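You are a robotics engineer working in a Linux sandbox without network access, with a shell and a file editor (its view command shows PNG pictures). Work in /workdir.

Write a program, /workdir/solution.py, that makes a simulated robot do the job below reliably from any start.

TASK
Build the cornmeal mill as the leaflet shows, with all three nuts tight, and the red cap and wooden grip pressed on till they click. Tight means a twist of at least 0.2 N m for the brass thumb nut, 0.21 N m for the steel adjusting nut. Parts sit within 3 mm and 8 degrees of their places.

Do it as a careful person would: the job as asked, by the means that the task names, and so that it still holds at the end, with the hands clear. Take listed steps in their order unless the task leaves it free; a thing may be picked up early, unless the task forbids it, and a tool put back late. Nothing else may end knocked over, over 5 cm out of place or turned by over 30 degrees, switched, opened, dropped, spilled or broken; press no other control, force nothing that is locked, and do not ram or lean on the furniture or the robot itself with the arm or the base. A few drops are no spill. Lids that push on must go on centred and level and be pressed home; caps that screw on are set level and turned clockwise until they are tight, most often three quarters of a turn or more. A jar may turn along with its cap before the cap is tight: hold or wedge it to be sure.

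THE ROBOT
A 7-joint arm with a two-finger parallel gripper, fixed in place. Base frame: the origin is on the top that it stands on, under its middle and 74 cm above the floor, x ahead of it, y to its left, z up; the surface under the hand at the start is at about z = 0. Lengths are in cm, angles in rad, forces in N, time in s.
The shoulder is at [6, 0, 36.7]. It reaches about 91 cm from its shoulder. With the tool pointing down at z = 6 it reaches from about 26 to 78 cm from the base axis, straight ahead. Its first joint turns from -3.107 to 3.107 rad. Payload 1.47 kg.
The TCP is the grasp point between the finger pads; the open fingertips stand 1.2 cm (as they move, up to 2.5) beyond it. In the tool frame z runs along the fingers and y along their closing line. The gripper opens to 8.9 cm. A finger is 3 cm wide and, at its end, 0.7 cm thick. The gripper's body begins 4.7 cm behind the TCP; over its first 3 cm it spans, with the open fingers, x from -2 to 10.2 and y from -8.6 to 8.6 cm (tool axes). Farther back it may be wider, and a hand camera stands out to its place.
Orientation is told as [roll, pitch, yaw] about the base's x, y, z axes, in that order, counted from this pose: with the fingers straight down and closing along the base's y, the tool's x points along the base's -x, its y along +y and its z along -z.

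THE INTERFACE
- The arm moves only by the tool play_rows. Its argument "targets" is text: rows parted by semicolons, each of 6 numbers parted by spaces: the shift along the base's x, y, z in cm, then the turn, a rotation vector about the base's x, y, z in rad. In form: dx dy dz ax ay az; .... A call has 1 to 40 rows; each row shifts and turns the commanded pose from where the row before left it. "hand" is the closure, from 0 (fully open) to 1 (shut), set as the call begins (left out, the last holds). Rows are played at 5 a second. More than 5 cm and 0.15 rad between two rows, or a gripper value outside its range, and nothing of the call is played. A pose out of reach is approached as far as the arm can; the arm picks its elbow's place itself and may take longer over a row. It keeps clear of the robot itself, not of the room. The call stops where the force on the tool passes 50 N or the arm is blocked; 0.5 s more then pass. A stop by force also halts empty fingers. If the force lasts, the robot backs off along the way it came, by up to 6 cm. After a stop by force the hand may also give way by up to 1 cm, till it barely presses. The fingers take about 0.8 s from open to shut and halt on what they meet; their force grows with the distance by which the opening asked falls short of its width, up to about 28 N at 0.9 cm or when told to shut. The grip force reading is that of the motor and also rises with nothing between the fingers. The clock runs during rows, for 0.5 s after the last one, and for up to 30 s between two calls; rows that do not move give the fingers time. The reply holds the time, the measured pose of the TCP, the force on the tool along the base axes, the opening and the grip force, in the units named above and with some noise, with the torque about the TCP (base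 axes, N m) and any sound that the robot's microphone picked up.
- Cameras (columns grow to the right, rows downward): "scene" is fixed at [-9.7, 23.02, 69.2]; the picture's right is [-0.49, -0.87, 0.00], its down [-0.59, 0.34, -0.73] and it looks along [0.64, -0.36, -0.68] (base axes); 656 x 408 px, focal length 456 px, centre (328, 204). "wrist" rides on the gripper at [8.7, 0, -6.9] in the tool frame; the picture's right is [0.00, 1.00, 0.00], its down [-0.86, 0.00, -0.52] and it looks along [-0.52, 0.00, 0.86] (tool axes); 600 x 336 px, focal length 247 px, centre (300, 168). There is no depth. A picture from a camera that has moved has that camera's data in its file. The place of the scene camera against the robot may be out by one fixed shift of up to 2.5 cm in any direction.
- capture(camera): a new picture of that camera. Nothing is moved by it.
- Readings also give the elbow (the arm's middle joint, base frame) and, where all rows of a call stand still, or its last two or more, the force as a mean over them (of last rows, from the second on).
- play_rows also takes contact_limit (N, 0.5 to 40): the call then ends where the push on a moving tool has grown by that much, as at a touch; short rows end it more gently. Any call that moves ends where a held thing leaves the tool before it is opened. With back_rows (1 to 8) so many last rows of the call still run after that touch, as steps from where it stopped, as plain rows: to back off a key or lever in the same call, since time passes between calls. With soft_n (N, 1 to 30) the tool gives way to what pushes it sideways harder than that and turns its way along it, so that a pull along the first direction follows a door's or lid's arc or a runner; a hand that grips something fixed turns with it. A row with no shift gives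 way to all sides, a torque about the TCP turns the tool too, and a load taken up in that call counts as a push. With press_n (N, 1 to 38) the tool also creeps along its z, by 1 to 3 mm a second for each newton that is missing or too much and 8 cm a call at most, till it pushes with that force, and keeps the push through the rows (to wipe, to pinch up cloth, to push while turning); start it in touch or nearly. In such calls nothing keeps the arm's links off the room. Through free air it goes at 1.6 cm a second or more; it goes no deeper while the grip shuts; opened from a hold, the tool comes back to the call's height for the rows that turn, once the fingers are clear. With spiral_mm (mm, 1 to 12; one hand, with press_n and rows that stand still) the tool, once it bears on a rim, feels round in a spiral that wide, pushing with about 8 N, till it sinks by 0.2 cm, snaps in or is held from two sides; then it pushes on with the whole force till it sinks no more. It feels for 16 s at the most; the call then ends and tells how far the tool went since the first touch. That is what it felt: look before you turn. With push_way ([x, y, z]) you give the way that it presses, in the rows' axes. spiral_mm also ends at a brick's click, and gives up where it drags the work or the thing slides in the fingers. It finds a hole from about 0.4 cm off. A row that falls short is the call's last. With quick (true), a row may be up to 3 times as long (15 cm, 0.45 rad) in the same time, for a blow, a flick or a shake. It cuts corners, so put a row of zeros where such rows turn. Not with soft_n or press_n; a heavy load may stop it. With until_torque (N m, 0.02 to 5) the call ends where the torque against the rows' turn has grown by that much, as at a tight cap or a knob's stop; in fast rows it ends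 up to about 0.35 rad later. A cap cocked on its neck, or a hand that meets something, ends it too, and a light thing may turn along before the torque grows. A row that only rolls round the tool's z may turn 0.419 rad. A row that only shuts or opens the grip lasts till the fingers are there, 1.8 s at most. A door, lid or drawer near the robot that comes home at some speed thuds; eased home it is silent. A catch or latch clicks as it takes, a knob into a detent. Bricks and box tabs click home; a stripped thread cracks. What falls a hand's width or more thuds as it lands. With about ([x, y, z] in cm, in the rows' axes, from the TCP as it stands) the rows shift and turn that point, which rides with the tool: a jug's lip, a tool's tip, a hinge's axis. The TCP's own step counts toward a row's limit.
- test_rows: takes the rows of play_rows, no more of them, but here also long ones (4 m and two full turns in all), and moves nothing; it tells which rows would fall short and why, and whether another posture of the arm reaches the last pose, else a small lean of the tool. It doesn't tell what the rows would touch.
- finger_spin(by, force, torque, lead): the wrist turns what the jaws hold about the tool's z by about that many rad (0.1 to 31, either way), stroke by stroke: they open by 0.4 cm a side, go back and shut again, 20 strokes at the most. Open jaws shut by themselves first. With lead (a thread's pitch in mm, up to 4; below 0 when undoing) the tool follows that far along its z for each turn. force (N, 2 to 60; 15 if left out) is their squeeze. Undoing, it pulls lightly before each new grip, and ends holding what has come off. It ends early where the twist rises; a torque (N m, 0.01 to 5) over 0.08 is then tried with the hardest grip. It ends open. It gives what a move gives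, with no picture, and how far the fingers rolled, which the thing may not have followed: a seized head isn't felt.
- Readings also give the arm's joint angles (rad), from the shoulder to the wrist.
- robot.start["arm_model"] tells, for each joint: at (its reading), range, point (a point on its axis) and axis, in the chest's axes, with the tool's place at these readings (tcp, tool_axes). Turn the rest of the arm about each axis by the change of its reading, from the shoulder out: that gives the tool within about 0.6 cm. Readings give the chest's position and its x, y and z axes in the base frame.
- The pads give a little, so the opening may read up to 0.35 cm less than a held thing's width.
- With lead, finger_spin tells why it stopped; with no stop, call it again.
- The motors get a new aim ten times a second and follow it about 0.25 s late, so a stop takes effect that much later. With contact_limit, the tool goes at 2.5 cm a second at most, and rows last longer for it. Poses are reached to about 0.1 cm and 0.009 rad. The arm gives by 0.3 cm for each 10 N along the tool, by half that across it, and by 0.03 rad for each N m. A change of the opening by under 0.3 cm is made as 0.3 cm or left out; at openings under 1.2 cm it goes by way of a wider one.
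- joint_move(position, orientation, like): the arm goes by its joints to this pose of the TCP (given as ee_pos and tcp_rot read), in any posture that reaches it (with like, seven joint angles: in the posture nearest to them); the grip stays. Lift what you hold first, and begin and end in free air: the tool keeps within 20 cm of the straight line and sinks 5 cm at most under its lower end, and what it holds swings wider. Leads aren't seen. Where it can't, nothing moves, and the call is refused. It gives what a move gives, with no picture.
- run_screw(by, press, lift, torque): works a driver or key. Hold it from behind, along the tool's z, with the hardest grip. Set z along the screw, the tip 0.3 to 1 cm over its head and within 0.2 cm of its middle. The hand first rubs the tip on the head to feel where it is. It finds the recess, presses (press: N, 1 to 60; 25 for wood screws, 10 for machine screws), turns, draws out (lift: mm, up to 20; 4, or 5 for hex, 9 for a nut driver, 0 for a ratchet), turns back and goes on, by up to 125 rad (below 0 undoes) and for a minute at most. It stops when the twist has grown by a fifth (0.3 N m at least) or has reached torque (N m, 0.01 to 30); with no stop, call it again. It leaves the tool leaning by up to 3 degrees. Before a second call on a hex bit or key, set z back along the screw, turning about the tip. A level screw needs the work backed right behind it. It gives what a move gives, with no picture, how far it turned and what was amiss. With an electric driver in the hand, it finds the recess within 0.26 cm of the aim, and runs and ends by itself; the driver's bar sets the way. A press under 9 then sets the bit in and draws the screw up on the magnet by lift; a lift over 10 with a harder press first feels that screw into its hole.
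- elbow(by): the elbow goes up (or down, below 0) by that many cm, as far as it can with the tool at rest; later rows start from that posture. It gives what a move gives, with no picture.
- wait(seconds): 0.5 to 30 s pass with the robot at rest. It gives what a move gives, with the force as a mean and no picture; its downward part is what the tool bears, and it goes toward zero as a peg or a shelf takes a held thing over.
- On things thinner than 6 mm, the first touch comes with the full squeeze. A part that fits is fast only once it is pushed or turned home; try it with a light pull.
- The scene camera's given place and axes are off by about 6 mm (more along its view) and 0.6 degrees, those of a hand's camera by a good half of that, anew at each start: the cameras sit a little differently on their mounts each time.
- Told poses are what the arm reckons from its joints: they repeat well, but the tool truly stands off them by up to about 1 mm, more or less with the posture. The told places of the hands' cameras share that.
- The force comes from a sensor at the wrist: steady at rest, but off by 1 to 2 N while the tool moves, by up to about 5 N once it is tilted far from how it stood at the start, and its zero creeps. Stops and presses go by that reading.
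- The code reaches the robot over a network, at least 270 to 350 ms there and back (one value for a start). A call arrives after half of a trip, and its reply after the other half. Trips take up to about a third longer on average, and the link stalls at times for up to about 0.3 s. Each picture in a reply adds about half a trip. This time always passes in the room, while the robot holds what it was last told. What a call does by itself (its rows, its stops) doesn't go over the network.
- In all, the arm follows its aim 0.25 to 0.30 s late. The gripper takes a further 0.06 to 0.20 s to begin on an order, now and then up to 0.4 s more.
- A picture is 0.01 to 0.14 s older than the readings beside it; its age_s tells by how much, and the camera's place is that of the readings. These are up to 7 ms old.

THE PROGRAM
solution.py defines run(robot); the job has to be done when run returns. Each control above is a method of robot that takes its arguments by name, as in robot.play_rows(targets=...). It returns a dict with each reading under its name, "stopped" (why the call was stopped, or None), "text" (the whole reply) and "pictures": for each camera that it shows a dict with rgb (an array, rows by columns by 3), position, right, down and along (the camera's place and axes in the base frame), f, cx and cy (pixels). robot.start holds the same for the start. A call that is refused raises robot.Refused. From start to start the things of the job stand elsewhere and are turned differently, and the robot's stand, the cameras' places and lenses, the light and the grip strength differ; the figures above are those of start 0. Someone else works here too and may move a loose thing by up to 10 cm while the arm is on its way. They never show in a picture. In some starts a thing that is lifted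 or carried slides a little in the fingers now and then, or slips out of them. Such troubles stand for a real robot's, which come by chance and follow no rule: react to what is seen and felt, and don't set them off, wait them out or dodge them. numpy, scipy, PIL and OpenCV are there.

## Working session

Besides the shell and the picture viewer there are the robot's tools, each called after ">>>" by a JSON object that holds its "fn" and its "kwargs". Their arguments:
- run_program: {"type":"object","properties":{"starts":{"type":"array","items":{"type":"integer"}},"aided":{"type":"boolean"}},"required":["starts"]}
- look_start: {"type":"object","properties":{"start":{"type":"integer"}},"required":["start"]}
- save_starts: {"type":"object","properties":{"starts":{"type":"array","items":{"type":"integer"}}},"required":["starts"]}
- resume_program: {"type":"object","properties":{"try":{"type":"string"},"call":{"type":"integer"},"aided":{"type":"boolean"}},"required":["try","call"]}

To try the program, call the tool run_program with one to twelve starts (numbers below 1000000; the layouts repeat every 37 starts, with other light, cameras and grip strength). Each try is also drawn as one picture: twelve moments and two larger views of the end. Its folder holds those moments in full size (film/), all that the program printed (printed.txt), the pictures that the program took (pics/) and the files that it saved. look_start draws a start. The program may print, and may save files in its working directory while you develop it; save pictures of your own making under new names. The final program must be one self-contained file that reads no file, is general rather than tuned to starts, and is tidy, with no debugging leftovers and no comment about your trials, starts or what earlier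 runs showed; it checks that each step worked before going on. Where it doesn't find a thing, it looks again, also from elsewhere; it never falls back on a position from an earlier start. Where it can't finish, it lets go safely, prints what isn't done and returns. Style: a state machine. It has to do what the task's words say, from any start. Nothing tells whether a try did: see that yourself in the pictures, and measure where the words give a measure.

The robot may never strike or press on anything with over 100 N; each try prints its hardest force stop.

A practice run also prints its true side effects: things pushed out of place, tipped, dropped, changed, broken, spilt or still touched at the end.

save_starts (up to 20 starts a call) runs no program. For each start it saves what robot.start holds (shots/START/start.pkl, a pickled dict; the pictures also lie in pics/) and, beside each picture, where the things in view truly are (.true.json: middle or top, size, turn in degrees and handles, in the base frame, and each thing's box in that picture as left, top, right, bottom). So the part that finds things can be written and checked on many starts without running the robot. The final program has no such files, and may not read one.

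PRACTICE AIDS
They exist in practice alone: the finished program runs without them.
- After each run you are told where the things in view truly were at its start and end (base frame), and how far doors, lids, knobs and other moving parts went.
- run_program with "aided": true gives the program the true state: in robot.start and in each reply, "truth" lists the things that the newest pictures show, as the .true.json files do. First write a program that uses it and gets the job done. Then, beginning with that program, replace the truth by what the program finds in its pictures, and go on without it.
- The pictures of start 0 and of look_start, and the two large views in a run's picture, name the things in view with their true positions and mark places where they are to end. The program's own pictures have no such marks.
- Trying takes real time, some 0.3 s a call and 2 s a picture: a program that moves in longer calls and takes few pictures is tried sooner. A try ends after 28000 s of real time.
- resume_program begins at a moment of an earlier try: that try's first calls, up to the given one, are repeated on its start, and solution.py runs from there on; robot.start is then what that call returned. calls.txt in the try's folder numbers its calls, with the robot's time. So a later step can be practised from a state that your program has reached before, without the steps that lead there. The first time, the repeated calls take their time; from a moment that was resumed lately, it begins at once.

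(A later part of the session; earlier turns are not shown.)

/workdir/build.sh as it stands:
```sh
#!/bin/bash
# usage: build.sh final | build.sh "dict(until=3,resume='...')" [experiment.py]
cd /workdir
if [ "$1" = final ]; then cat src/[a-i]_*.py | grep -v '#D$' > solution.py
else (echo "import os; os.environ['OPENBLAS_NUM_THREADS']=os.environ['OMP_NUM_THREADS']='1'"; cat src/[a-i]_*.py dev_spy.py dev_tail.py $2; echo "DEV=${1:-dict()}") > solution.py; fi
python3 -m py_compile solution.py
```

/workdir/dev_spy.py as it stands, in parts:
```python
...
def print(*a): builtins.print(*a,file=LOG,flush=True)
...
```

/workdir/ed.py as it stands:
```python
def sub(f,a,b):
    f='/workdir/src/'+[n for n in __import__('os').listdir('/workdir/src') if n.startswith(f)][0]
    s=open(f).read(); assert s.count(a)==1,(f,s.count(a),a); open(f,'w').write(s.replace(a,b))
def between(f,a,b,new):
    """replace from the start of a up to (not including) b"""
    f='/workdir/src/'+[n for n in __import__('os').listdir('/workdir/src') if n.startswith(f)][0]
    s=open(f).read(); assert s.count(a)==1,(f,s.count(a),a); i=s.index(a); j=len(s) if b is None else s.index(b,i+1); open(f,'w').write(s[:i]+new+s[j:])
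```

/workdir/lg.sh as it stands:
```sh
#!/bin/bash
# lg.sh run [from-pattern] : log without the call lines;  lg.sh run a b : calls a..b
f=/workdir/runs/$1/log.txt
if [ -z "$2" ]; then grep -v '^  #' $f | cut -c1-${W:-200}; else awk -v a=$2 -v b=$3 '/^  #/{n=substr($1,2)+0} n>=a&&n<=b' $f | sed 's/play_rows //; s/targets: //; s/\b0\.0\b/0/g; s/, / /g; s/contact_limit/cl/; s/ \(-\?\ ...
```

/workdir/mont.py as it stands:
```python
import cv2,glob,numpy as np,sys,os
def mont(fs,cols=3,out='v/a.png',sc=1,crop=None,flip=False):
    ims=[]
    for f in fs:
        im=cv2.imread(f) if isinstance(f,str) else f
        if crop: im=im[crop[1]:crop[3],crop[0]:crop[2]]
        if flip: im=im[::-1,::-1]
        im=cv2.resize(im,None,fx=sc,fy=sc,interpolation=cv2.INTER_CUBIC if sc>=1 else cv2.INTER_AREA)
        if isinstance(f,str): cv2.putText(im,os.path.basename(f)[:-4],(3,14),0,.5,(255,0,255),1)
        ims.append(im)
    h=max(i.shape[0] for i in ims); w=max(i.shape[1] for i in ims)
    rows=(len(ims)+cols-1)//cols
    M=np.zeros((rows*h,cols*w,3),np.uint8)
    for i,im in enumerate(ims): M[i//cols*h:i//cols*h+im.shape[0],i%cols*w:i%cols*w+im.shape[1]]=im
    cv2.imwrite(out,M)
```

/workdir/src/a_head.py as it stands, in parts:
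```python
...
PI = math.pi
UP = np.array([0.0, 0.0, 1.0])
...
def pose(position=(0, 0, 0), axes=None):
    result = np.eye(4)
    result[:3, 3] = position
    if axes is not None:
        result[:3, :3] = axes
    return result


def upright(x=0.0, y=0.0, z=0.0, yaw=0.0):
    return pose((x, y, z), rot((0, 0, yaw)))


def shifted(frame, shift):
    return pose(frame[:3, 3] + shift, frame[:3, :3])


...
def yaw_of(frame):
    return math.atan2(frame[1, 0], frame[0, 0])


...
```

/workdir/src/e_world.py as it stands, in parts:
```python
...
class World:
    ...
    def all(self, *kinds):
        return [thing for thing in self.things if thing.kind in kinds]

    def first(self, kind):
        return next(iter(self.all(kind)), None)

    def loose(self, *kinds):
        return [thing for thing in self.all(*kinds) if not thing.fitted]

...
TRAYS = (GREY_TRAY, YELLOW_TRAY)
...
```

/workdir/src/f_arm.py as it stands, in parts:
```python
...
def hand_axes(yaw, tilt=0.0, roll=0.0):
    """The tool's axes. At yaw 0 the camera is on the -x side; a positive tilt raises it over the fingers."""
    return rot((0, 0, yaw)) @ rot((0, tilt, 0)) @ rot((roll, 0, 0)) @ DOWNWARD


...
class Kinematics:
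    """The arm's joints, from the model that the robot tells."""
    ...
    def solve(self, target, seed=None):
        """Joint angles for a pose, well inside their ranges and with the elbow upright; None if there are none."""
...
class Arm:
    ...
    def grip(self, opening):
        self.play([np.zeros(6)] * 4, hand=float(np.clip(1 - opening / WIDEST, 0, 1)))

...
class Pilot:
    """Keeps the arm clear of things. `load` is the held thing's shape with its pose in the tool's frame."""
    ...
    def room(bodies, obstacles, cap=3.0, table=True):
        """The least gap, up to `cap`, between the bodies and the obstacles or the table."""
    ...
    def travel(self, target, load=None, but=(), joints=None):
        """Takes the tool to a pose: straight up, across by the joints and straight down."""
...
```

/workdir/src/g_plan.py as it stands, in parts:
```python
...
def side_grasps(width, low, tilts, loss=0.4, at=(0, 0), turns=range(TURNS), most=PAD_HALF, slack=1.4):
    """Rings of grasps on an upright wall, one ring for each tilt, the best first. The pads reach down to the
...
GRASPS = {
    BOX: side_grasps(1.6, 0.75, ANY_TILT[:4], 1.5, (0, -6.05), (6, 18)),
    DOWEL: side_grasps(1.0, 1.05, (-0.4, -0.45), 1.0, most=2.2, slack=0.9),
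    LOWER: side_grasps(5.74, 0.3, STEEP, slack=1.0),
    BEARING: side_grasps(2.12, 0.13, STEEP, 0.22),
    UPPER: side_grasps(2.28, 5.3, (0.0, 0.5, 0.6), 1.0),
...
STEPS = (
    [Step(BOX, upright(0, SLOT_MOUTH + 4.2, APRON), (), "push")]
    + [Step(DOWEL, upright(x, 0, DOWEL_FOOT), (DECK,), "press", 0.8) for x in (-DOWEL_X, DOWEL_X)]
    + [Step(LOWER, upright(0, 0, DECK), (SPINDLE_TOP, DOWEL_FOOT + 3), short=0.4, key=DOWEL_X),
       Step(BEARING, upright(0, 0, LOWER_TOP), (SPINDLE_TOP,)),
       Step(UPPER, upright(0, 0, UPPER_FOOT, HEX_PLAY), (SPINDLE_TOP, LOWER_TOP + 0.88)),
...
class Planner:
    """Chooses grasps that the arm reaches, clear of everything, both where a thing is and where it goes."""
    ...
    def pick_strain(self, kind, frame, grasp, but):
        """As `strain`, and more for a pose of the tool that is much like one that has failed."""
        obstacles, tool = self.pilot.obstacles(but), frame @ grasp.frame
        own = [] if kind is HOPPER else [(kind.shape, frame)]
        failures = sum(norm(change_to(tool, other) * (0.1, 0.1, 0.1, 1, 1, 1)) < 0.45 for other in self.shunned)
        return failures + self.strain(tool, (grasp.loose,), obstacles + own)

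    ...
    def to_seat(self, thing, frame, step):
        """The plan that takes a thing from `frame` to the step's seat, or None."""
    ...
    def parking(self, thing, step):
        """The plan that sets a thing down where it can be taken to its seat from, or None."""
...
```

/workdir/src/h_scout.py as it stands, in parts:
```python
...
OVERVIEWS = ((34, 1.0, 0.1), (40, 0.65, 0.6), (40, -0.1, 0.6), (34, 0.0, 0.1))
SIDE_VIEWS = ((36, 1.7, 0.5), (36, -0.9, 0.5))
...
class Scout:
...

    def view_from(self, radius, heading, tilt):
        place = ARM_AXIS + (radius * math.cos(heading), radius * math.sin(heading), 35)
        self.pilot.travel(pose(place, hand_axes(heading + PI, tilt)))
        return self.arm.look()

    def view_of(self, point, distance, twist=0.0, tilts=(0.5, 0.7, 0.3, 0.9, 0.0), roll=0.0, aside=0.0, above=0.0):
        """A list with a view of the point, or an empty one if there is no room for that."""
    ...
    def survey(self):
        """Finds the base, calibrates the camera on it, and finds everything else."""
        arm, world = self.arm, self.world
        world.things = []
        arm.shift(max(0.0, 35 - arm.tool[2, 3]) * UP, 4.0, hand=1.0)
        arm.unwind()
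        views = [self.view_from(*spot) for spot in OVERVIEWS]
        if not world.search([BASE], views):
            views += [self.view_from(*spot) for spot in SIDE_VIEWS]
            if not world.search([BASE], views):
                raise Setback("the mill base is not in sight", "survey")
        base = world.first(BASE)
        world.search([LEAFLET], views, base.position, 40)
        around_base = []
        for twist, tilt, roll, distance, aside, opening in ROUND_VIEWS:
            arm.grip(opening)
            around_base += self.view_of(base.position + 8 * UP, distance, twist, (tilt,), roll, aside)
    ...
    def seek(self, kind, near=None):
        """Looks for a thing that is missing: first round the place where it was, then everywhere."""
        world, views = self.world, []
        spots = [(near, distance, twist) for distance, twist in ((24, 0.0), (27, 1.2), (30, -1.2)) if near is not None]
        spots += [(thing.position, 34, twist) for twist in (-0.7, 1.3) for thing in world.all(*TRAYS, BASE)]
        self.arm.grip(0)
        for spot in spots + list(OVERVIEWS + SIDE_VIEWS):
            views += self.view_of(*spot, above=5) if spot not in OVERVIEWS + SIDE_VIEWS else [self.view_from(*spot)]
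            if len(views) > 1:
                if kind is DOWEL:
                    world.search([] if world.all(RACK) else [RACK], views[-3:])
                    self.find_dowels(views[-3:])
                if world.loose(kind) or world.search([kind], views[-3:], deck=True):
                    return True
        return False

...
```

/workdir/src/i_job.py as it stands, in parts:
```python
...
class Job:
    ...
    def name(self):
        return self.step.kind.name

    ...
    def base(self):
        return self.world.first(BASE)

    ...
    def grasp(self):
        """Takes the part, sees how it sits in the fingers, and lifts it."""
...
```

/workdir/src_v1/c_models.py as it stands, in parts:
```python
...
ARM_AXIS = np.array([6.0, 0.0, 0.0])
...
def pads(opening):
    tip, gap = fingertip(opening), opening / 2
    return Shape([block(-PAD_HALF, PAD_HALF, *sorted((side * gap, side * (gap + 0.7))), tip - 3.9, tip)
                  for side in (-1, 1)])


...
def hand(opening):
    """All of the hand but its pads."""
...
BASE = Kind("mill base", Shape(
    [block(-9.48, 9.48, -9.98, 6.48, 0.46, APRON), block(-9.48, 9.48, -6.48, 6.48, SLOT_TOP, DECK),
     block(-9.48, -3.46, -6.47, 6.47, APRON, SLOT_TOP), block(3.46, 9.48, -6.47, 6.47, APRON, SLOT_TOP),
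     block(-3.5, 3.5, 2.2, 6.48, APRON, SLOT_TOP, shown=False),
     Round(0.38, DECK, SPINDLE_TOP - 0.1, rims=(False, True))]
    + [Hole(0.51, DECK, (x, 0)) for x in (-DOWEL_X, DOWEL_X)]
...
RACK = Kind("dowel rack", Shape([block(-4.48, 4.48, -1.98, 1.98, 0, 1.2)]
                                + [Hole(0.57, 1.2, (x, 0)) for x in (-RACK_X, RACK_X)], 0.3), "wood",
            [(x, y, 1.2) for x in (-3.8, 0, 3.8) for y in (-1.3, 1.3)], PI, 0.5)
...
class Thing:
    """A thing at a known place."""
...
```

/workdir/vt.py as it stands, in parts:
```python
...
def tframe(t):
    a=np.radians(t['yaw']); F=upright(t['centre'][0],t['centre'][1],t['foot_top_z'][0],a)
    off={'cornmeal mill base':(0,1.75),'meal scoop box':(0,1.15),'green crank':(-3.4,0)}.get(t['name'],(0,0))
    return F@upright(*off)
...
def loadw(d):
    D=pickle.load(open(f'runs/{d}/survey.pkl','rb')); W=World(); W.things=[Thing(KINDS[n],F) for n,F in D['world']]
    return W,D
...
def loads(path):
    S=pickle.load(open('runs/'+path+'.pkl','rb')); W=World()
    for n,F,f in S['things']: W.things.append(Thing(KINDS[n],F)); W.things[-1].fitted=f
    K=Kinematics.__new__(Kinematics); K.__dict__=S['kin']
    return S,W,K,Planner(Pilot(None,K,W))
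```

```bash
cd /workdir; cat src/c_models.py src/d_vision.py; cat vt.py | head -60
```

```text
# ---------------------------------------------------------------- the robot's own shape (tool frame)

PAD_HALF = 1.5
WIDEST = 8.9
CAMERA_PITCH = 0.5433
CAMERA_MOUNT = pose((8.663, 0, -6.957), rot((0, -CAMERA_PITCH, 0)) @ rot((0, 0, PI / 2)))
ARM_AXIS = np.array([6.0, 0.0, 0.0])


def fingertip(opening):
    """How far the fingertips stand beyond the TCP: they swing on links of 5.5 cm."""
    return math.sqrt(5.5 ** 2 - (opening / 2 - 0.9) ** 2) - 3.0


@functools.lru_cache(maxsize=None)
def pads(opening):
    tip, gap = fingertip(opening), opening / 2
    return Shape([block(-PAD_HALF, PAD_HALF, *sorted((side * gap, side * (gap + 0.7))), tip - 3.9, tip)
                  for side in (-1, 1)])


@functools.lru_cache(maxsize=None)
def hand(opening):
    """All of the hand but its pads."""
    tip, gap = fingertip(opening), opening / 2
    reach = np.interp(opening, (0, 2.7, 5.7, WIDEST), (5.0, 6.2, 7.5, 8.6))
    level = np.interp(opening, (0, 2.7, 5.7, WIDEST), (-4.0, -4.3, -5.0, -6.4))
    palm = [(x * s, y * t, z) for x, y, z in ((2.0, 4.6, -4.7), (2.3, 5.1, -5.6), (3.75, 4.7, -14), (3.75, 3.8, -15))
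            for s in (-1, 1) for t in (-1, 1)]
    lens = [(x, y, z) for x in (-1.25, 1.25) for y in (-1.25, 1.25) for z in (-2.5, -0.2)]
    strut = [(x, y, z + t) for x, z in ((3.2, -12.4), (8.4, -8.9)) for y in (-0.5, 0.5) for t in (-0.5, 0.5)]
    pieces = [Hull(palm), Hull(apply(CAMERA_MOUNT, lens)), Hull(strut), block(-5.6, -3, -1.7, 1.7, -11.7, -8.2),
              Round(4.0, -19, -15), block(-1, 1, -5.4, -3, -17.5, -15.4)]
    for side in (-1, 1):
        knuckle = [(gap + 0.1, tip - 3.9), (gap + 1.5, tip - 3.8), (gap + 1.6, tip - 5), (gap * 0.3 + 0.2, -4.9),
                   (gap * 0.3 + 1.8, -5.5)]
        link = [(gap + 1.0, tip - 4.2), (gap + 3.5, tip - 5.3), (reach, level), (reach - 0.4, level - 1),
                (4.5, level - 2.4)]
        pieces += [block(-0.95, 0.95, *sorted((side * (gap + 0.7), side * (gap + 1.25))), tip - 4.2, tip - 0.95),
                   Hull([(x, side * y, z) for y, z in knuckle for x in (-1.55, 1.55)]),
                   Hull([(x, side * y, z) for y, z in link for x in (-0.7, 0.7)])]
    return Shape(pieces, 0.7)


def finger_edges(opening):
    """The fingers' outline as the wrist camera sees it."""
    tip, segments = fingertip(opening), []
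    for side in (-1, 1):
        face = side * (opening / 2 + 0.02)
        segments += [((1.5, face + side * 0.24, tip - 0.15), (1.5, face + side * 0.58, tip - 0.15)),
                     ((1.2, face, tip - 0.12), (-1.2, face, tip - 0.12)),
                     ((-1.48, face, tip - 0.4), (-1.48, face, tip - 3.0))]
    return Shape([Lines(segments)], 0.12)


# the robot's stand, with the margin that the arm keeps from it by itself
STAND = Shape([block(-13, 14.1, -14.3, 24.3, 4.5, 11.8), Round(11.3, 0, 6), Round(5.6, 10, 42, at=(6, 0)),
               Round(3.2, 10, 70, at=(0, 16))], 1.0)


# ---------------------------------------------------------------- the things (each in its own frame, foot at z = 0)

class Kind:
    """What a thing looks like: its shape, its colour at the `probes`, and the turn after which it looks
    the same (0 if it is round). It is searched for by its `outline` from above, at places `grid` apart."""

    def __init__(self, name, shape, colour, probes, period=0.0, grid=0.3):
        self.name, self.shape, self.colour, self.period, self.grid = name, shape, colour, period, grid
        self.probes = np.array(probes, float)
        self.height = float(shape.high[2])
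        points, tangents = shape.edges(np.array([0, -1.0, 500.0]))
        chosen = np.flatnonzero((np.abs(tangents[:, 2]) < 0.95) & (points[:, 2] > 0.05))
        chosen = chosen[(np.arange(min(40, len(chosen))) * 0.618 % 1 * len(chosen)).astype(int)]
        self.outline = points[chosen], tangents[chosen]


def around(radius, z):
    return [(radius * math.cos(k * PI / 3), radius * math.sin(k * PI / 3), z) for k in range(6)]


def disc(name, colour, radius, height, bore):
    return Kind(name, Shape([Round(radius, 0, height), Hole(bore, height)], 0.15), colour,
                around((radius + bore) / 2, height))


def tray(name, colour, rim):
    sides = ((-12.5, 12.5, -15.5, -14.8), (-12.5, 12.5, 14.8, 15.5), (-12.5, -11.8, -15.5, 15.5),
             (11.8, 12.5, -15.5, 15.5))
    outline = [((x, -13.5, rim + 0.01), (x, 13.5, rim + 0.01)) for x in (-12.45, 12.45)]
    outline += [((-10.5, y, rim + 0.01), (10.5, y, rim + 0.01)) for y in (-15.45, 15.45)]
    pieces = [block(*side, 0, rim, shown=False) for side in sides]
    shape = Shape(pieces + [Lines(outline)], 0.7)
    probes = [(x, y, TRAY_FLOOR + 0.05) for x in (-10.5, -3.5, 3.5, 10.5) for y in (-13.5, -4.5, 4.5, 13.5)]
    return Kind(name, shape, colour, probes, PI, 1.0)


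def on_leaflet(x, up, off=0.0):
    return x, up * math.sin(LEAFLET_LEAN) - off, up * math.cos(LEAFLET_LEAN)


TRAY_FLOOR = 0.4
DECK, APRON, SLOT_TOP, SLOT_MOUTH = 6.18, 1.13, 4.49, -6.5
SPINDLE_TOP, STUD_TOP, STUD_X, DOWEL_X, CRANK_PIN_X = 20.45, 8.4, 7.5, 1.8, 7.5
KNOB_END, RACK_X, RACK_FLOOR = 6.6, 2.5, 0.3
LEAFLET_LEAN, LEAFLET_HALF, LEAFLET_UP = 0.52, 21.7, 31.0

BASE = Kind("mill base", Shape(
    [block(-9.48, 9.48, -9.98, 6.48, 0.46, APRON), block(-9.48, 9.48, -6.48, 6.48, SLOT_TOP, DECK),
     block(-9.48, -3.46, -6.47, 6.47, APRON, SLOT_TOP), block(3.46, 9.48, -6.47, 6.47, APRON, SLOT_TOP),
     block(-3.5, 3.5, 2.2, 6.48, APRON, SLOT_TOP, shown=False),
     Round(0.38, DECK, SPINDLE_TOP - 0.1, rims=(False, True))]
    + [Hole(0.51, DECK, (x, 0)) for x in (-DOWEL_X, DOWEL_X)]
    + [Round(0.26, DECK, STUD_TOP - 0.04, at=(x, 0), rims=(False, False)) for x in (-STUD_X, STUD_X)], 0.4),
    "dark", [(x, y, DECK) for x in (-8, -4, 4, 8) for y in (-5, 5)] + [(x, -9, APRON) for x in (-7, 7)],
    2 * PI, 0.8)
LEAFLET = Kind("leaflet", Shape(
    [Hull([p for x in (-LEAFLET_HALF, LEAFLET_HALF)
           for p in (on_leaflet(x, 0), on_leaflet(x, LEAFLET_UP), (x, 18, 0))]),
     Lines([(on_leaflet(x, 0, 0.05), on_leaflet(x, LEAFLET_UP, 0.05)) for x in (-LEAFLET_HALF, LEAFLET_HALF)]
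           + [(on_leaflet(-LEAFLET_HALF, up, 0.05), on_leaflet(LEAFLET_HALF, up, 0.05))
              for up in (0.1, LEAFLET_UP)])], 1.0),
    "pale", [on_leaflet(x, up, 0.1) for x in (-20, -12.5, -4, 4, 12.5, 20) for up in (1.5, 9.5, 17)],
    2 * PI, 1.5)
WALL = Shape([block(-70, 70, 18.5, 30, 0, 90)], 5.0)
GREY_TRAY, YELLOW_TRAY = tray("grey tray", "grey", 1.6), tray("yellow tray", "lemon", 1.2)
RACK = Kind("dowel rack", Shape([block(-4.48, 4.48, -1.98, 1.98, 0, 1.2)]
                                + [Hole(0.57, 1.2, (x, 0)) for x in (-RACK_X, RACK_X)], 0.3), "wood",
            [(x, y, 1.2) for x in (-3.8, 0, 3.8) for y in (-1.3, 1.3)], PI, 0.5)
BOX = Kind("scoop box", Shape(
    [block(-3.25, 3.25, -4.15, 4.15, 0, 2.72), Lines(ring_of(oblong(-2.95, 2.95, -3.85, 3.85), 2.72)),
     block(-0.78, 0.78, -6.47, -4.15, 0.55, 2.43)], 0.3),
    "brass", [(0, y, 2.43) for y in (-4.9, -5.4, -5.9)], 2 * PI, 0.5)
DOWEL = Kind("dowel", Shape([Round(0.49, 0.05, 2.94)], 0.12), "grey", [(0, 0, 3.0)])
LOWER = Kind("lower burr", Shape([Round(2.84, 0, 1.79), Hole(0.44, 1.79)]
                                 + [Hole(0.53, 1.79, (x, 0)) for x in (-DOWEL_X, DOWEL_X)]),
             "grey", around(1.0, 1.79), PI)
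BEARING = disc("bearing", "bronze", 1.08, 0.85, 0.43)
UPPER = Kind("upper burr", Shape([Round(2.85, 0, 1.6), Round(1.14, 1.6, 7.41), prism(hexagon(0.94), 7.41, 8.62),
                                  Hole(0.43, 8.62)]), "grey", around(2.0, 1.6), PI / 3)
HOUSING = Kind("housing", Shape(
    [Round(3.68, 0, 4.12), Round(2.59, 4.12, 5.82), Hole(2.19, 5.82), block(-8.78, 8.78, -1.2, 1.2, 0, 0.67)]
    + [Hole(0.35, 0.67, (x, 0)) for x in (-STUD_X, STUD_X)], 0.3), "green", around(3.15, 4.12), PI, 0.5)
THUMB_NUT = Kind("thumb nut", Shape([Round(0.75, 0, 0.62, rims=(True, False)), Round(1.23, 0.62, 1.8),
                                     Hole(0.28, 1.8)], 0.15), "brass", around(0.75, 1.8))
HOPPER = Kind("hopper", Shape([Round(2.14, 0.88, 4.2, top=4.71, rims=(False, True)), Hole(4.28, 4.2),
                               Round(2.1, 0, 0.88, rims=(False, False))], 0.3), "pale", around(3.9, 4.2), grid=0.4)
CRANK = Kind("crank", Shape(
    [Round(1.7, 0, 1.17), Lines(ring_of(hexagon(0.945), 1.17)),
     Hull([(x, y, z) for x in (1.4, 8.5) for y in (-0.77, 0.77) for z in (0, 1.09)],
          [pair for z in (0, 1.09) for pair in ring_of(oblong(1.6, 8.5, -0.77, 0.77), z)[:3]]),
     Round(0.4, 1.09, 3.5, at=(CRANK_PIN_X, 0), rims=(False, True))]),
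    "green", [(x, 0, 1.17) for x in (-1.3, 1.5, 3, 4.5, 6)], 2 * PI, 0.5)
SPACER = disc("spacer", "dark", 1.45, 0.85, 0.43)
STEEL_NUT = disc("adjusting nut", "grey", 1.52, 1.39, 0.38)
GRIP = Kind("wooden grip", Shape([Round(1.08, 0, 2.63, rims=(True, False)),
                                  Round(1.25, 2.63, 3.15, top=1.47, rims=(False, False)),
                                  Round(1.47, 3.15, 4.24, rims=(False, True)),
                                  Round(1.3, 4.24, 4.8, top=0.6, rims=(False, False))], 0.15),
            "wood", around(0.8, 4.5))
CAP = Kind("red cap", Shape([Round(0.86, 0, 1.32), Round(0.75, 1.32, 1.7, top=0.3, rims=(False, False))], 0.12),
           "red", around(0.45, 1.5))


class Thing:
    """A thing at a known place."""

    def __init__(self, kind, frame):
        self.kind, self.frame, self.fitted = kind, frame, False

    @property
    def position(self):
        return self.frame[:3, 3]


# ---------------------------------------------------------------- seeing

# colour name: (hue from, hue to in degrees, least saturation, most saturation, most brightness)
COLOURS = {
    "dark": (0, 360, 0.0, 0.42, 0.62), "grey": (0, 360, 0.0, 0.24, 1.0), "pale": (0, 360, 0.0, 0.36, 1.0),
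    "lemon": (40, 80, 0.14, 0.62, 1.0), "wood": (12, 50, 0.2, 0.75, 1.0), "brass": (33, 64, 0.3, 1.0, 1.0),
    "bronze": (8, 50, 0.4, 1.0, 1.0), "green": (85, 185, 0.15, 1.0, 1.0), "red": (335, 375, 0.35, 1.0, 1.0),
}


def sample(image, uv, method=cv2.INTER_LINEAR):
    """The image's values at pixel places of any shape (..., 2)."""
    flat = (uv.reshape(-1, 2) - 0.5).astype(np.float32)
    padded = np.concatenate([flat, np.zeros((-len(flat) % 512, 2), np.float32)]).reshape(-1, 512, 2)
    values = cv2.remap(image, padded, None, method, borderMode=cv2.BORDER_REPLICATE)
    return values.reshape(-1, *image.shape[2:])[:len(flat)].reshape(*uv.shape[:-1], *image.shape[2:])


class View:
    """A wrist picture with the place that it was taken from."""

    def __init__(self, picture, opening, correction):
        axes = Rotation.from_matrix(np.array([picture[key] for key in ("right", "down", "along")], float).T)
        self.told = pose(picture["position"], axes.as_matrix())
        self.tool = self.told @ inv(CAMERA_MOUNT)
        self.focal, self.centre = picture["f"], np.array([picture["cx"], picture["cy"]])
        self.lens = np.array([[self.focal, 0, picture["cx"]], [0, self.focal, picture["cy"]], [0, 0, 1.0]])
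        self.correct(correction)
        self.image = cv2.GaussianBlur(np.asarray(picture["rgb"], np.float32), (0, 0), 0.6)
        self.size = np.array(self.image.shape[1::-1])
        self.opening = round(opening, 1)
        self.exact_opening = opening
        self.screens = [(pads(self.opening), self.tool), (hand(self.opening), self.tool)]
        self.cache = {}

    def correct(self, correction):
        """Takes the camera to stand off its told place by `correction`."""
        self.camera = self.told @ correction
        self.back = inv(self.camera)

    def pixels(self, in_camera):
        return in_camera[..., :2] / np.maximum(in_camera[..., 2:], 0.5) * self.focal + self.centre

    def project(self, points, shift=(0, 0, 0)):
        """The pixels of points (n x 3) that are shifted by `shift`; those behind the camera come out mirrored."""
        matrix = self.lens @ self.back[:3]
        matrix[:, 3] += matrix[:, :3] @ shift
        return cv2.perspectiveTransform(points[None], matrix)[0]

    def shows(self, points, screens=()):
        """Which of the points are in the picture and not hidden."""
        shown = self.inside(self.project(points)) & (apply(self.back, points)[:, 2] > 2)
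        shown[shown] = ~self.screened(points[shown], screens)
        return shown

    def inside(self, uv, margin=3):
        return np.all((uv > margin) & (uv < self.size - margin), axis=-1)

    def scale(self, point):
        """Pixels to the centimetre at a point."""
        return self.focal / max(1.0, apply(self.back, point)[2])

    def screened(self, points, things=()):
        """Which points the hand or one of the things hides."""
        result = np.zeros(len(points), bool)
        if not len(points):
            return result
        for grow, screens in ((0.12, self.screens), (0.0, [(thing.kind.shape, thing.frame) for thing in things])):
            for shape, frame in screens:
                back = inv(frame)
                result |= shape.hides(apply(back, points), apply(back, self.camera[:3, 3]), grow - 0.03)
        return result

    def colour(self, name):
        """Per pixel: 1 for the colour, 0 for another, and 0.5 on the hand or in a glare."""
        if name not in self.cache:
            hue, saturation, value = cv2.split(cv2.cvtColor(self.image / 255, cv2.COLOR_RGB2HSV))
            first, last, least, most, brightest = COLOURS[name]
            least = np.where(value > 0.97, 0.3 * least, least)
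            mask = (((hue - first) % 360 <= last - first) & (saturation >= least) & (saturation <= most)
                    & (value <= brightest)).astype(np.float32)
            mask[self.hand_mask() | (value > 0.97) & (saturation < least)] = 0.5
            mask[[0, -1]] = mask[:, [0, -1]] = 0.5
            self.cache[name] = mask
        return self.cache[name]

    def hand_mask(self):
        if "hand" not in self.cache:
            mask = np.zeros(self.image.shape[:2], np.uint8)
            for shape, frame in self.screens:
                for solid in shape.solids:
                    points = apply(self.back @ frame, solid.skin(1.0))
                    if np.sum(points[:, 2] > 2) > 2:
                        outline = cv2.convexHull(self.pixels(points[points[:, 2] > 2]).astype(np.int32))
                        cv2.fillConvexPoly(mask, outline, 1)
            self.cache["hand"] = cv2.dilate(mask, np.ones((7, 7), np.uint8)) > 0
        return self.cache["hand"]

    def directions(self, blur):
        """Per pixel: the doubled angle of the edge direction as a vector, of length near 1 on a clear edge."""
        if blur not in self.cache:
            du, dv = (cv2.Sobel(self.image, cv2.CV_32F, *order, scale=1 / 8) for order in ((1, 0), (0, 1)))
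            uu, vv, uv = (cv2.GaussianBlur(np.sum(a * b, 2), (0, 0), blur) for a, b in ((du, du), (dv, dv), (du, dv)))
            floor = (1.5 + 0.022 * cv2.GaussianBlur(self.image.mean(2), (0, 0), 2)) ** 2
            field = np.dstack([vv - uu, -2 * uv]) / (uu + vv + floor)[..., None]
            field[self.hand_mask()] = 0
            field[[0, -1]] = field[:, [0, -1]] = 0
            self.cache[blur] = field
        return self.cache[blur]

    def edge_support(self, uv, along, blur):
        """How well the picture's edges agree with edges through `uv` in the directions `along`: -1 to 1."""
        field = sample(self.directions(blur), uv)
        du, dv = along[..., 0], along[..., 1]
        return (field[..., 0] * (du * du - dv * dv) + field[..., 1] * 2 * du * dv) / (du * du + dv * dv + 1e-12)

    def nearest_edges(self, uv, normals, radius):
        """For each place: how far along its normal the best edge lies, and how clear it is (0 to 1)."""
        steps = np.arange(-radius - 1, radius + 1.01, 0.5)
        across = np.c_[-normals[:, 1], normals[:, 0]]
        places = uv[:, None] + steps[None, :, None] * normals[:, None]
        profile = sum(sample(self.image, places + k * across[:, None], cv2.INTER_CUBIC) for k in (-1, 0, 1)) / 3
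        slope = np.linalg.norm(profile[:, 2:] - profile[:, :-2], axis=2)
        steps, inner = steps[2:-2], slope[:, 1:-1]
        merit = np.where((inner >= slope[:, :-2]) & (inner >= slope[:, 2:]),
                         inner * np.exp(-(steps / radius) ** 2), 0)
        rows, best = np.arange(len(uv)), merit.argmax(1)
        before, peak, after = slope[rows, best], slope[rows, best + 1], slope[rows, best + 2]
        offset = steps[best] + np.clip(0.25 * (before - after) / np.minimum(before - 2 * peak + after, -1e-6), -0.3, 0.3)
        clear = np.clip(peak / (6 + 0.1 * profile.mean((1, 2))), 0, 1)
        return offset, np.where(merit.max(1) > 0, clear, 0)


class Sighting:
    """A shape looked for in a view. `place` gives its pose in the camera's frame from the unknowns of a fit."""

    def __init__(self, view, shape, place, screens=(), bare=False):
        self.view, self.shape, self.place, self.screens, self.bare = view, shape, place, screens, bare

    def select(self, unknowns):
        """Chooses the edge points that show, and returns their pixels and directions."""
        view, in_camera = self.view, self.place(unknowns)
        step = max(self.shape.step, 1.5 * apply(in_camera, self.shape.middle)[2] / view.focal)
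        points, tangents = self.shape.edges(inv(in_camera)[:3, 3], step)
        uv = view.pixels(apply(in_camera, points))
        along = view.pixels(apply(in_camera, points + 0.01 * tangents)) - uv
        shown = view.inside(uv) & (apply(in_camera, points)[:, 2] > 2)
        if not self.bare:
            shown[shown] = ~view.screened(apply(view.camera @ in_camera, points[shown]), self.screens)
        self.points, self.share = points[shown], float(shown.mean())
        return uv[shown], along[shown] / (np.linalg.norm(along[shown], axis=1)[:, None] + 1e-12)


def fit(sightings, spread, radii, start=None):
    """Finds the unknowns (about zero, within `spread`) that lay the shapes' edges on the pictures' edges.
    Each round looks for the edges within the next of the `radii` (pixels)."""
    spread = np.asarray(spread, float)
    unknowns = np.zeros(len(spread)) if start is None else np.array(start, float)
    for radius in radii:
        errors, slopes, weights = [], [], []
        for sighting in sightings:
            uv, along = sighting.select(unknowns)
            if len(uv) < 6:
                continue
            normals = np.c_[along[:, 1], -along[:, 0]]
            offset, clear = sighting.view.nearest_edges(uv, normals, radius)
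            moved = [sighting.view.pixels(apply(sighting.place(unknowns + 1e-4 * nudge), sighting.points))
                     for nudge in np.eye(len(spread))]
            slopes.append(np.stack([np.sum((m - uv) * normals, 1) for m in moved], 1) * 1e4)
            errors.append(-offset)
            weights.append(clear ** 2)
        if not errors:
            break
        errors, slopes, weights = np.concatenate(errors), np.vstack(slopes), np.concatenate(weights)
        prior, change = 2.0 / spread ** 2, np.zeros(len(spread))
        for _ in range(8):
            robust = weights / (1 + ((errors + slopes @ change) / max(0.5, radius / 4)) ** 2)
            change = -np.linalg.solve(slopes.T @ (slopes * robust[:, None]) + np.diag(prior),
                                      slopes.T @ (robust * errors) + prior * unknowns)
        unknowns += change
    return unknowns


def agreement(sightings, unknowns):
    """How well the fitted edges are borne out (up to 1), and the largest share of a shape's edges that shows."""
    support = [np.zeros(4)]
    for sighting in sightings:
        uv, along = sighting.select(unknowns)
        if len(uv):
            support.append(sighting.view.edge_support(uv, along, 0.6))
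    return float(np.concatenate(support).mean()), max(sighting.share for sighting in sightings)


def locate(kind, guess, views, screens=(), shift=0.5, turn=0.1, rise=1e-4, lean=1e-5, radii=(5, 3, 2, 1.5)):
    """Fits a thing's pose near a guess. Returns the pose, the agreement and the share of it that shows."""
    sightings = [Sighting(view, kind.shape, lambda u, back=view.back: back @ nudged(guess, u), screens)
                 for view in views]
    unknowns = fit(sightings, (shift, shift, rise, lean, lean, turn if kind.period else 1e-5), radii)
    return (nudged(guess, unknowns), *agreement(sightings, unknowns))


def colour_share(kind, frame, views, screens=()):
    """The share of a thing's visible probes that has its colour."""
    probes, hits = apply(frame, kind.probes + [0, 0, 0.05]), [np.full(1, 0.5)]
    for view in views:
        uv = view.project(probes)[view.shows(probes, screens)]
        if len(uv):
            hits.append(sample(view.colour(kind.colour), uv))
    return float(np.concatenate(hits).mean())


def merits(kind, view, places, yaws):
    """How much the view suggests the kind standing at each of the places (n x 3), for each of the yaws."""
    result = np.zeros((len(yaws), len(places)), np.float32)
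    middles = apply(view.back, places + kind.shape.middle * UP)
    seen = np.flatnonzero(view.inside(view.pixels(middles), -30) & (middles[:, 2] > 5))
    places, blur = places.astype(np.float32), 1.0 if kind.grid < 0.35 else 2.0 if kind.grid < 0.9 else 3.5
    result[:, seen] = -0.25
    for row, yaw in zip(result, yaws):
        axes, index, spots = rot((0, 0, yaw)), seen, places[seen]
        misses, support = np.zeros((2, len(seen)), np.float32)
        for count, probe in enumerate(kind.probes @ axes.T, 1):
            if len(index):
                misses += 1 - sample(view.colour(kind.colour), view.project(spots, probe), cv2.INTER_NEAREST)
            if len(index) and count > 0.5 * len(kind.probes):
                keep = np.flatnonzero(misses <= 0.5 * len(kind.probes))
                index, spots, misses, support = index[keep], spots[keep], misses[keep], support[keep]
        for count, (point, tangent) in enumerate(zip(*(part @ axes.T for part in kind.outline)), 1):
            if len(index):
                uv = view.project(spots, point)
                support += view.edge_support(uv, view.project(spots, point + 0.1 * tangent) - uv, blur)
            if len(index) and count % 8 == 0:
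                keep = np.flatnonzero(support > 0.1 * count)
                index, spots, misses, support = index[keep], spots[keep], misses[keep], support[keep]
        row[index] = support / len(kind.outline[0]) - 0.3 * misses / len(kind.probes)
    return result


def proposals(kind, views, places, count):
    """The poses among the places at which the views together suggest the kind most, best first."""
    reach = np.linalg.norm(kind.outline[0][:, :2], axis=1).max()
    turns = 1 if kind.period < 1.1 else int(kind.period * reach / (1.6 * kind.grid)) + 1
    yaws = np.arange(turns) * kind.period / turns
    most, total, votes = np.zeros((3, turns, len(places)), np.float32)
    for view in views:
        merit = merits(kind, view, places, yaws)
        most, total, votes = np.maximum(most, merit), total + merit, votes + (merit != 0)
    merit = (most + total / (1 + votes)).ravel()
    hopeful, best = np.flatnonzero(merit > 0.15), []
    for k in hopeful[np.argsort(-merit[hopeful])[:60 * count]]:
        yaw, place = yaws[k // len(places)], places[k % len(places)]
        if len(best) < count and all(norm(place - frame[:3, 3]) > 3 * kind.grid + 0.3
                                     or abs(wrap(yaw - yaw_of(frame), kind.period or 1)) > 0.4 for frame in best):
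            best.append(upright(*place, yaw))
    return best


def best_views(kind, frame, views, screens, count):
    """The views that show most of a thing."""
    points = apply(frame, kind.outline[0][:12])
    ranked = sorted(((view.shows(points, screens).sum() * view.scale(frame[:3, 3]), view) for view in views),
                    key=lambda entry: -entry[0])
    return [view for value, view in ranked[:count] if value > 0]


def calibrate(base, views):
    """Fits the base's pose and the camera's true place on the hand to views from all sides."""
    def correction(u):
        return pose(u[6:9], rot(u[9:12]))

    sightings = [Sighting(view, BASE.shape, lambda u, told=view.told: inv(told @ correction(u)) @ nudged(base, u))
                 for view in views]
    spread = (1, 1, 0.03, 3e-4, 3e-4, 0.05, 0.4, 0.4, 0.6, 0.01, 0.01, 0.01)
    unknowns = fit(sightings, spread, (7, 5, 3, 2))
    sightings += [Sighting(view, finger_edges(view.exact_opening), lambda u: inv(CAMERA_MOUNT @ correction(u)),
                           bare=True) for view in views]
    unknowns = fit(sightings, spread, (3, 2, 1.5, 1.5), unknowns)
    return nudged(base, unknowns), correction(unknowns), agreement(sightings[:len(views)], unknowns)[0]


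def measure_hold(thing, grasp, before, after, screens):
    """A thing's pose in the tool's frame, from a view before the fingers closed on it and one after, with the
    agreement of the latter. In closing they draw it into their middle, and turn the box parallel to them."""
    def held(u):
        frame, middle = inv(after.tool) @ nudged(thing.frame, u), grasp.frame[:3, 3]
        place = apply(frame, middle) * (1, 0, 1)
        return pose(place) @ inv(grasp.frame) if thing.kind is BOX else shifted(frame, place - apply(frame, middle))

    sightings = [Sighting(before, thing.kind.shape, lambda u: before.back @ nudged(thing.frame, u), screens),
                 Sighting(after, thing.kind.shape, lambda u: after.back @ after.tool @ held(u), screens)]
    shift = 0.03 if thing.kind is DOWEL else 0.15
    unknowns = fit(sightings, (shift, shift, 0.01, 1e-5, 1e-5, 0.05 if thing.kind.period else 1e-5), (3, 2, 1.5))
    return held(unknowns), agreement(sightings[1:], unknowns)[0]


def track_hold(kind, held, view):
    """The held thing's pose in the tool's frame. It is changed where the view clearly shows that the thing has
    slid or turned between the pads."""
    pivot, mount = pose((0, 0, fingertip(view.opening) - 0.7)), view.back @ view.tool
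    down = -view.tool[2, :3] * (1, 0, 1)

    def slipped(slide, aside, turn):
        return nudged(pivot, np.r_[slide * down + aside * np.cross(down, (0, 1, 0)), 0, turn, 0]) @ inv(pivot) @ held

    def tried(start, spread, radii):
        sightings = [Sighting(view, kind.shape, lambda u: mount @ slipped(*(u + start)))]
        unknowns = fit(sightings, spread, radii)
        return agreement(sightings, unknowns)[0] - 0.06 * bool(start[2]), slipped(*(unknowns + start))

    steady = tried((0, 0, 0), (0.03, 0.03, 0.003), (1.5, 1.5))[0]
    starts = [(slide, 0, 0) for slide in (0, 0.3, 0.6, 0.9, 1.2)]
    starts += [(0, 0, turn) for turn in (-0.3, -0.15, 0.15, 0.3) if kind is not DOWEL]
    agreed, best = max((tried(start, (0.2, 0.05, 0.02), (4, 3, 2, 1.5)) for start in starts), key=lambda r: r[0])
    print('track', round(steady, 2), round(agreed, 2), change_to(held, best)[[0, 2, 4]])  #D
    return best if agreed > steady + 0.12 else held


import pickle,glob,time,sys
exec(''.join(open(f).read() for f in sorted(glob.glob('src/[a-g]_*.py'))))
from mont import mont
np.set_printoptions(suppress=True,precision=3,linewidth=150)
def load(s):
    sh,T=pickle.load(open(f'runs/009_start{s}/shots.pkl','rb'))
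    return [(t,View(p,o,np.eye(4))) for t,p,o in sh],T
def tframe(t):
    a=np.radians(t['yaw']); F=upright(t['centre'][0],t['centre'][1],t['foot_top_z'][0],a)
    off={'cornmeal mill base':(0,1.75),'meal scoop box':(0,1.15),'green crank':(-3.4,0)}.get(t['name'],(0,0))
    return F@upright(*off)
def draw(view,items,sc=1,box=None):
    im=view.image[:,:,::-1].clip(0,255).astype(np.uint8)
    x0,y0,x1,y1=box or (0,0,600,336)
    im=cv2.resize(im[y0:y1,x0:x1],None,fx=sc,fy=sc,interpolation=cv2.INTER_CUBIC)
    for shape,F in items:
        s=Sighting(view,shape,lambda u:inv(view.camera)@F,bare=not shape.solids); uv,_=s.select(0)
        for p in (uv-[x0,y0])*sc-.5: cv2.circle(im,tuple((p*16).astype(int)),13,(255,0,255),-1,cv2.LINE_AA,4)
    return im
def gridpts(g,z=0):
    x,y=np.meshgrid(np.arange(0,95,g),np.arange(-60,62,g)); P=np.c_[x.ravel(),y.ravel(),np.full(x.size,z)]
    return P[np.hypot(P[:,0]-6,P[:,1])<92]
NAMES={'cornmeal mill base':BASE,'meal scoop box':BOX,'steel dowel':DOWEL,'lower grinding burr':LOWER,'bronze bearing':BEARING,'upper grinding burr':UPPER,'green burr housing':HOUSING,'cream hopper':HOPPER,'green crank':CRANK,'black spacer':SPACER,'brass thumb nut':THUMB_NUT,'steel adjusting nut':STEEL_NUT,'red spindle cap':CAP,'wooden crank grip':GRIP,'mill leaflet':LEAFLET,'speckled enamel tray':GREY_TRAY,'pale yellow enamel tray':YELLOW_TRAY}
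def err(kind,F,T):
    c=[tframe(t) for t in T if NAMES.get(t['name']) is kind]
    if kind is LEAFLET: c=[f@upright(0,-9.65) for f in c]
    if kind is RACK:
        d=[tframe(t)[:3,3] for t in T if 'dowel' in t['name']]; c=[upright(*(d[0]+d[1])/2,math.atan2(*(d[1]-d[0])[1::-1]))]
    if not c: return 99,0
    G=min(c,key=lambda G:norm(G[:2,3]-F[:2,3]))
    return round(norm(G[:2,3]-F[:2,3]),2), round(math.degrees(wrap(yaw_of(F)-yaw_of(G),kind.period))) if kind.period else 0
KINDS={k.name:k for k in list(NAMES.values())+[RACK]}
def loadw(d):
    D=pickle.load(open(f'runs/{d}/survey.pkl','rb')); W=World(); W.things=[Thing(KINDS[n],F) for n,F in D['world']]
    return W,D
def loadv(D): return [View(p,o,D['cor']) for p,o in D['pics']]
def loads(path):
    S=pickle.load(open('runs/'+path+'.pkl','rb')); W=World()
    for n,F,f in S['things']: W.things.append(Thing(KINDS[n],F)); W.things[-1].fitted=f
    K=Kinematics.__new__(Kinematics); K.__dict__=S['kin']
    return S,W,K,Planner(Pilot(None,K,W))
```

```bash
cd /workdir; export OMP_NUM_THREADS=1 OPENBLAS_NUM_THREADS=1; cat > d1.py <<'E'
from vt import *
S,W,K,P=loads('033_start0/st_88')
for t in W.things: print(t.kind.name,t.position,round(yaw_of(t.frame),2),t.fitted)
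S,W,K,P=loads('033_start0/st_52')
for t in W.loose(DOWEL):
    print(t.position)
    for ring in GRASPS[DOWEL]:
        print([round(P.pick_strain(DOWEL,t.frame,g,(t,)),1) for g in ring.values()])
    print(P.to_seat(t,t.frame,STEPS[1]))
E
python3 d1.py; ./lg.sh 033_start0 80 90 | tail -20
```

```text
mill base [56.623 -6.275  0.   ] -0.96 False
leaflet [66.75   4.367  0.   ] -0.79 False
yellow tray [ 74.032 -26.038  -0.   ] 2.36 False
grey tray [36.689 10.229 -0.   ] 2.34 False
housing [ 80.097 -17.947   0.4  ] 2.36 False
lower burr [33.827 18.133  0.4  ] 2.34 False
red cap [ 63.131 -25.757   0.4  ] 0.0 False
wooden grip [ 69.136 -21.152   0.4  ] -0.0 False
spacer [23.114  8.362  0.4  ] -0.0 False
scoop box [54.736 -7.59   1.13 ] -0.95 True
dowel rack [40.958 22.269  0.4  ] 2.34 False
adjusting nut [26.128  2.359  0.4  ] 0.0 False
bearing [39.07  12.727  0.4  ] -0.0 False
thumb nut [28.118 13.223  0.4  ] 0.0 False
upper burr [48.072 11.484  0.4  ] 0.21 False
hopper [ 78.137 -30.79    0.4  ] -0.0 False
thumb nut [33.005  8.229  0.4  ] 0.0 False
crank [ 68.591 -35.978   0.4  ] 2.56 False
dowel [39.214 24.06   0.7  ] 2.34 False
[42.702 20.478  0.7  ]
[inf, inf, inf, inf, inf, inf, inf, inf, inf, inf, inf, inf, inf, inf, inf, inf, inf, inf, inf, inf, inf, inf, inf, inf]
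[inf, inf, inf, inf, inf, inf, inf, inf, inf, inf, inf, inf, inf, inf, inf, inf, inf, inf, inf, inf, inf, inf, inf, inf]
None
[39.214 24.06   0.7  ]
[inf, inf, inf, inf, inf, inf, inf, inf, inf, inf, inf, inf, inf, inf, inf, inf, inf, inf, inf, inf, inf, inf, inf, inf]
[inf, inf, inf, inf, inf, inf, inf, inf, inf, inf, inf, inf, inf, inf, inf, inf, inf, inf, inf, inf, inf, inf, inf, inf]
None
== advance scoop box
== choose dowel
saved 87 cpu 28
choose: the dowel can't be reached
== seek dowel
saved 87 cpu 30
  #88 t170.2 {(4 [0 0 0]) hand: 1.0} -> [47.49 -12.69 10.74] [0.002 .004 .609] F [-0.1 .2 -.3] M [-0.03 -.02 0] o 0 21.8    
Traceback (most recent call last):
  File "solution.py" line 1532 in run
    state = getattr(self state)()
  File "solution.py" line 1647 in seek
    if not self.scout.seek(self.step.kind None if self.origin is None else self.origin[:3 3]):
           ~~~~~~~~~~~~~~~^^^^^^^^^^^^^^^^^^^^^^^^^^^^^^^^^^^^^^^^^^^^^^^^^^^^^^^^^^^^^^^^^^^^^
  File "solution.py" line 1448 in seek
    views += self.view_of(*spot above=5) if spot not in OVERVIEWS + SIDE_VIEWS else [self.view_from(*spot)]
                                             ^^^^^^^^^^^^^^^^^^^^^^^^^^^^^^^^^^
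ValueError: The truth value of an array with more than one element is ambiguous. Use a.any() or a.all()

saved 88 cpu 30
cpu 30
```

```bash
cd /workdir; export OMP_NUM_THREADS=1 OPENBLAS_NUM_THREADS=1; diff src_v1/c_models.py src/c_models.py | head -60; cat > d1.py <<'E'
from vt import *
S,W,K,P=loads('033_start0/st_52')
t=W.loose(DOWEL)[0]
g=GRASPS[DOWEL][0][0]; tool=t.frame@g.frame
for th in W.things:
    if th is not t or 1:
        print(th.kind.name, [round(P.pilot.room([b],[(th.kind.shape,th.frame)],table=False),2) for b in [(hand(g.loose),tool),(pads(g.loose),shifted(tool,UP)),(pads(g.loose),tool)]])
E
python3 d1.py | grep -v '3.0, 3.0, 3.0'
```

```text
grey tray [1.14, 1.69, 1.69]
dowel rack [1.09, 1.06, 0.14]
upper burr [0.72, 3.0, 3.0]
dowel [1.16, 0.46, 0.46]
dowel [3.0, 2.9, 2.91]
```

```bash
cd /workdir; export OMP_NUM_THREADS=1 OPENBLAS_NUM_THREADS=1; cat > e1.py <<'E'
exec(open('ed.py').read())
sub('g',"side_grasps(1.0, 1.05,","side_grasps(1.0, 1.15,")
between('h','        world, views = self.world, []\n        spots','            if len(views) > 1:','''        world, views = self.world, []
        spots = [(near, distance, twist) for distance, twist in ((24, 0.0), (27, 1.2), (30, -1.2)) if near is not None]
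        spots += [(thing.position, 34, twist) for twist in (-0.7, 1.3) for thing in world.all(*TRAYS, BASE)]
        looks = [functools.partial(self.view_of, *spot, above=5) for spot in spots]
        looks += [functools.partial(self.view_from, *spot) for spot in OVERVIEWS + SIDE_VIEWS]
        self.arm.grip(0)
        for look in looks:
            views += look()
''')
sub('h','''    def view_from(self, radius, heading, tilt):
        place = ARM_AXIS + (radius * math.cos(heading), radius * math.sin(heading), 35)
        self.pilot.travel(pose(place, hand_axes(heading + PI, tilt)))
        return self.arm.look()
''','''    def view_from(self, radius, heading, tilt):
        """A list with the view from high over a place."""
        place = ARM_AXIS + (radius * math.cos(heading), radius * math.sin(heading), 35)
        self.pilot.travel(pose(place, hand_axes(heading + PI, tilt)))
        return [self.arm.look()]
''')
sub('h',"views = [self.view_from(*spot) for spot in OVERVIEWS]","views = [view for spot in OVERVIEWS for view in self.view_from(*spot)]")
sub('h',"views += [self.view_from(*spot) for spot in SIDE_VIEWS]","views += [view for spot in SIDE_VIEWS for view in self.view_from(*spot)]")
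E
python3 e1.py; cat > t7.py <<'E'
from vt import *
def desc(p,F):
    T=F@p.grasp.frame; q=K.solve(T); q2=K.solve(p.poses[-1]@p.grasp.frame)
    return '%.1f'%(math.asin(T[2,0]))
for d in sys.argv[1:]:
    W,D=loadw(d); K=Kinematics(D['start']); P=Planner(Pilot(None,K,W)); base=W.first(BASE).frame
    tr=[tframe(t) for t in D['truth'] if 'adjusting' in t['name']][0]; W.first(STEEL_NUT).frame=tr
    rack=W.first(RACK); W.things=[t for t in W.things if t.kind is not DOWEL]+[Thing(DOWEL,rack.frame@upright(x,0,.3)) for x in (-2.5,2.5)]
    out=[]
    for st in STEPS:
        t0=time.time(); th=[t for t in W.all(st.kind) if not t.fitted][0]
        p=P.to_seat(th,th.frame,st); s=''
        if p is None:
            p=P.parking(th,st)
            if p: s='PARK(%s at %s) '%(desc(p,th.frame),p.poses[-1][:2,3].round()); th.frame=p.poses[-1]; p=P.to_seat(th,th.frame,st)
        if s or not p or time.time()-t0>8: out.append('%s %s%s %.0fs'%(st.kind.name[:9],s,desc(p,th.frame) if p else 'NONE',time.time()-t0))
        th.frame=base@st.seat; th.fitted=True
    print(d,' | '.join(out),flush=True)
E
ls -d runs/010_* | wc -l; (python3 t7.py $(cd runs; ls -d 010_* | head -9) > o1.txt 2>&1 &  python3 t7.py $(cd runs; ls -d 010_* | tail -n +10) > o2.txt 2>&1; wait); cat o1.txt o2.txt
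```

```text
6
010_start0 adjusting PARK(-0.2 at [47. 14.]) 0.0 3s
010_start13 thumb nut PARK(-0.3 at [41. 19.]) 0.0 4s | crank PARK(0.0 at [35. 13.]) 0.0 3s | adjusting PARK(-0.2 at [41. 19.]) 0.0 4s
010_start15 
010_start16 thumb nut PARK(-0.3 at [28. 39.]) 0.0 3s | adjusting PARK(-0.2 at [28. 39.]) 0.0 4s
010_start18 thumb nut PARK(-0.3 at [23. 43.]) 0.0 3s | spacer NONE 4s | adjusting PARK(-0.2 at [23. 43.]) 0.0 3s
010_start2 thumb nut PARK(-0.3 at [28. 39.]) 0.0 3s
```

```bash
cd /workdir; grep -n "1.15" src/g_plan.py; sed -n 15,22p src/h_scout.py; ./build.sh "dict(save=('insert','screw','press','aim','recover','seek'))" && echo built; ls runs | tail -5
```

```text
44:    DOWEL: side_grasps(1.0, 1.15, (-0.4, -0.45), 1.0, most=2.2, slack=0.9),

    def view_from(self, radius, heading, tilt):
        """A list with the view from high over a place."""
        place = ARM_AXIS + (radius * math.cos(heading), radius * math.sin(heading), 35)
        self.pilot.travel(pose(place, hand_axes(heading + PI, tilt)))
        return [self.arm.look()]

    def view_of(self, point, distance, twist=0.0, tilts=(0.5, 0.7, 0.3, 0.9, 0.0), roll=0.0, aside=0.0, above=0.0):
built
032_start4
033_start0
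033_start5
033_start6
033_start7
```

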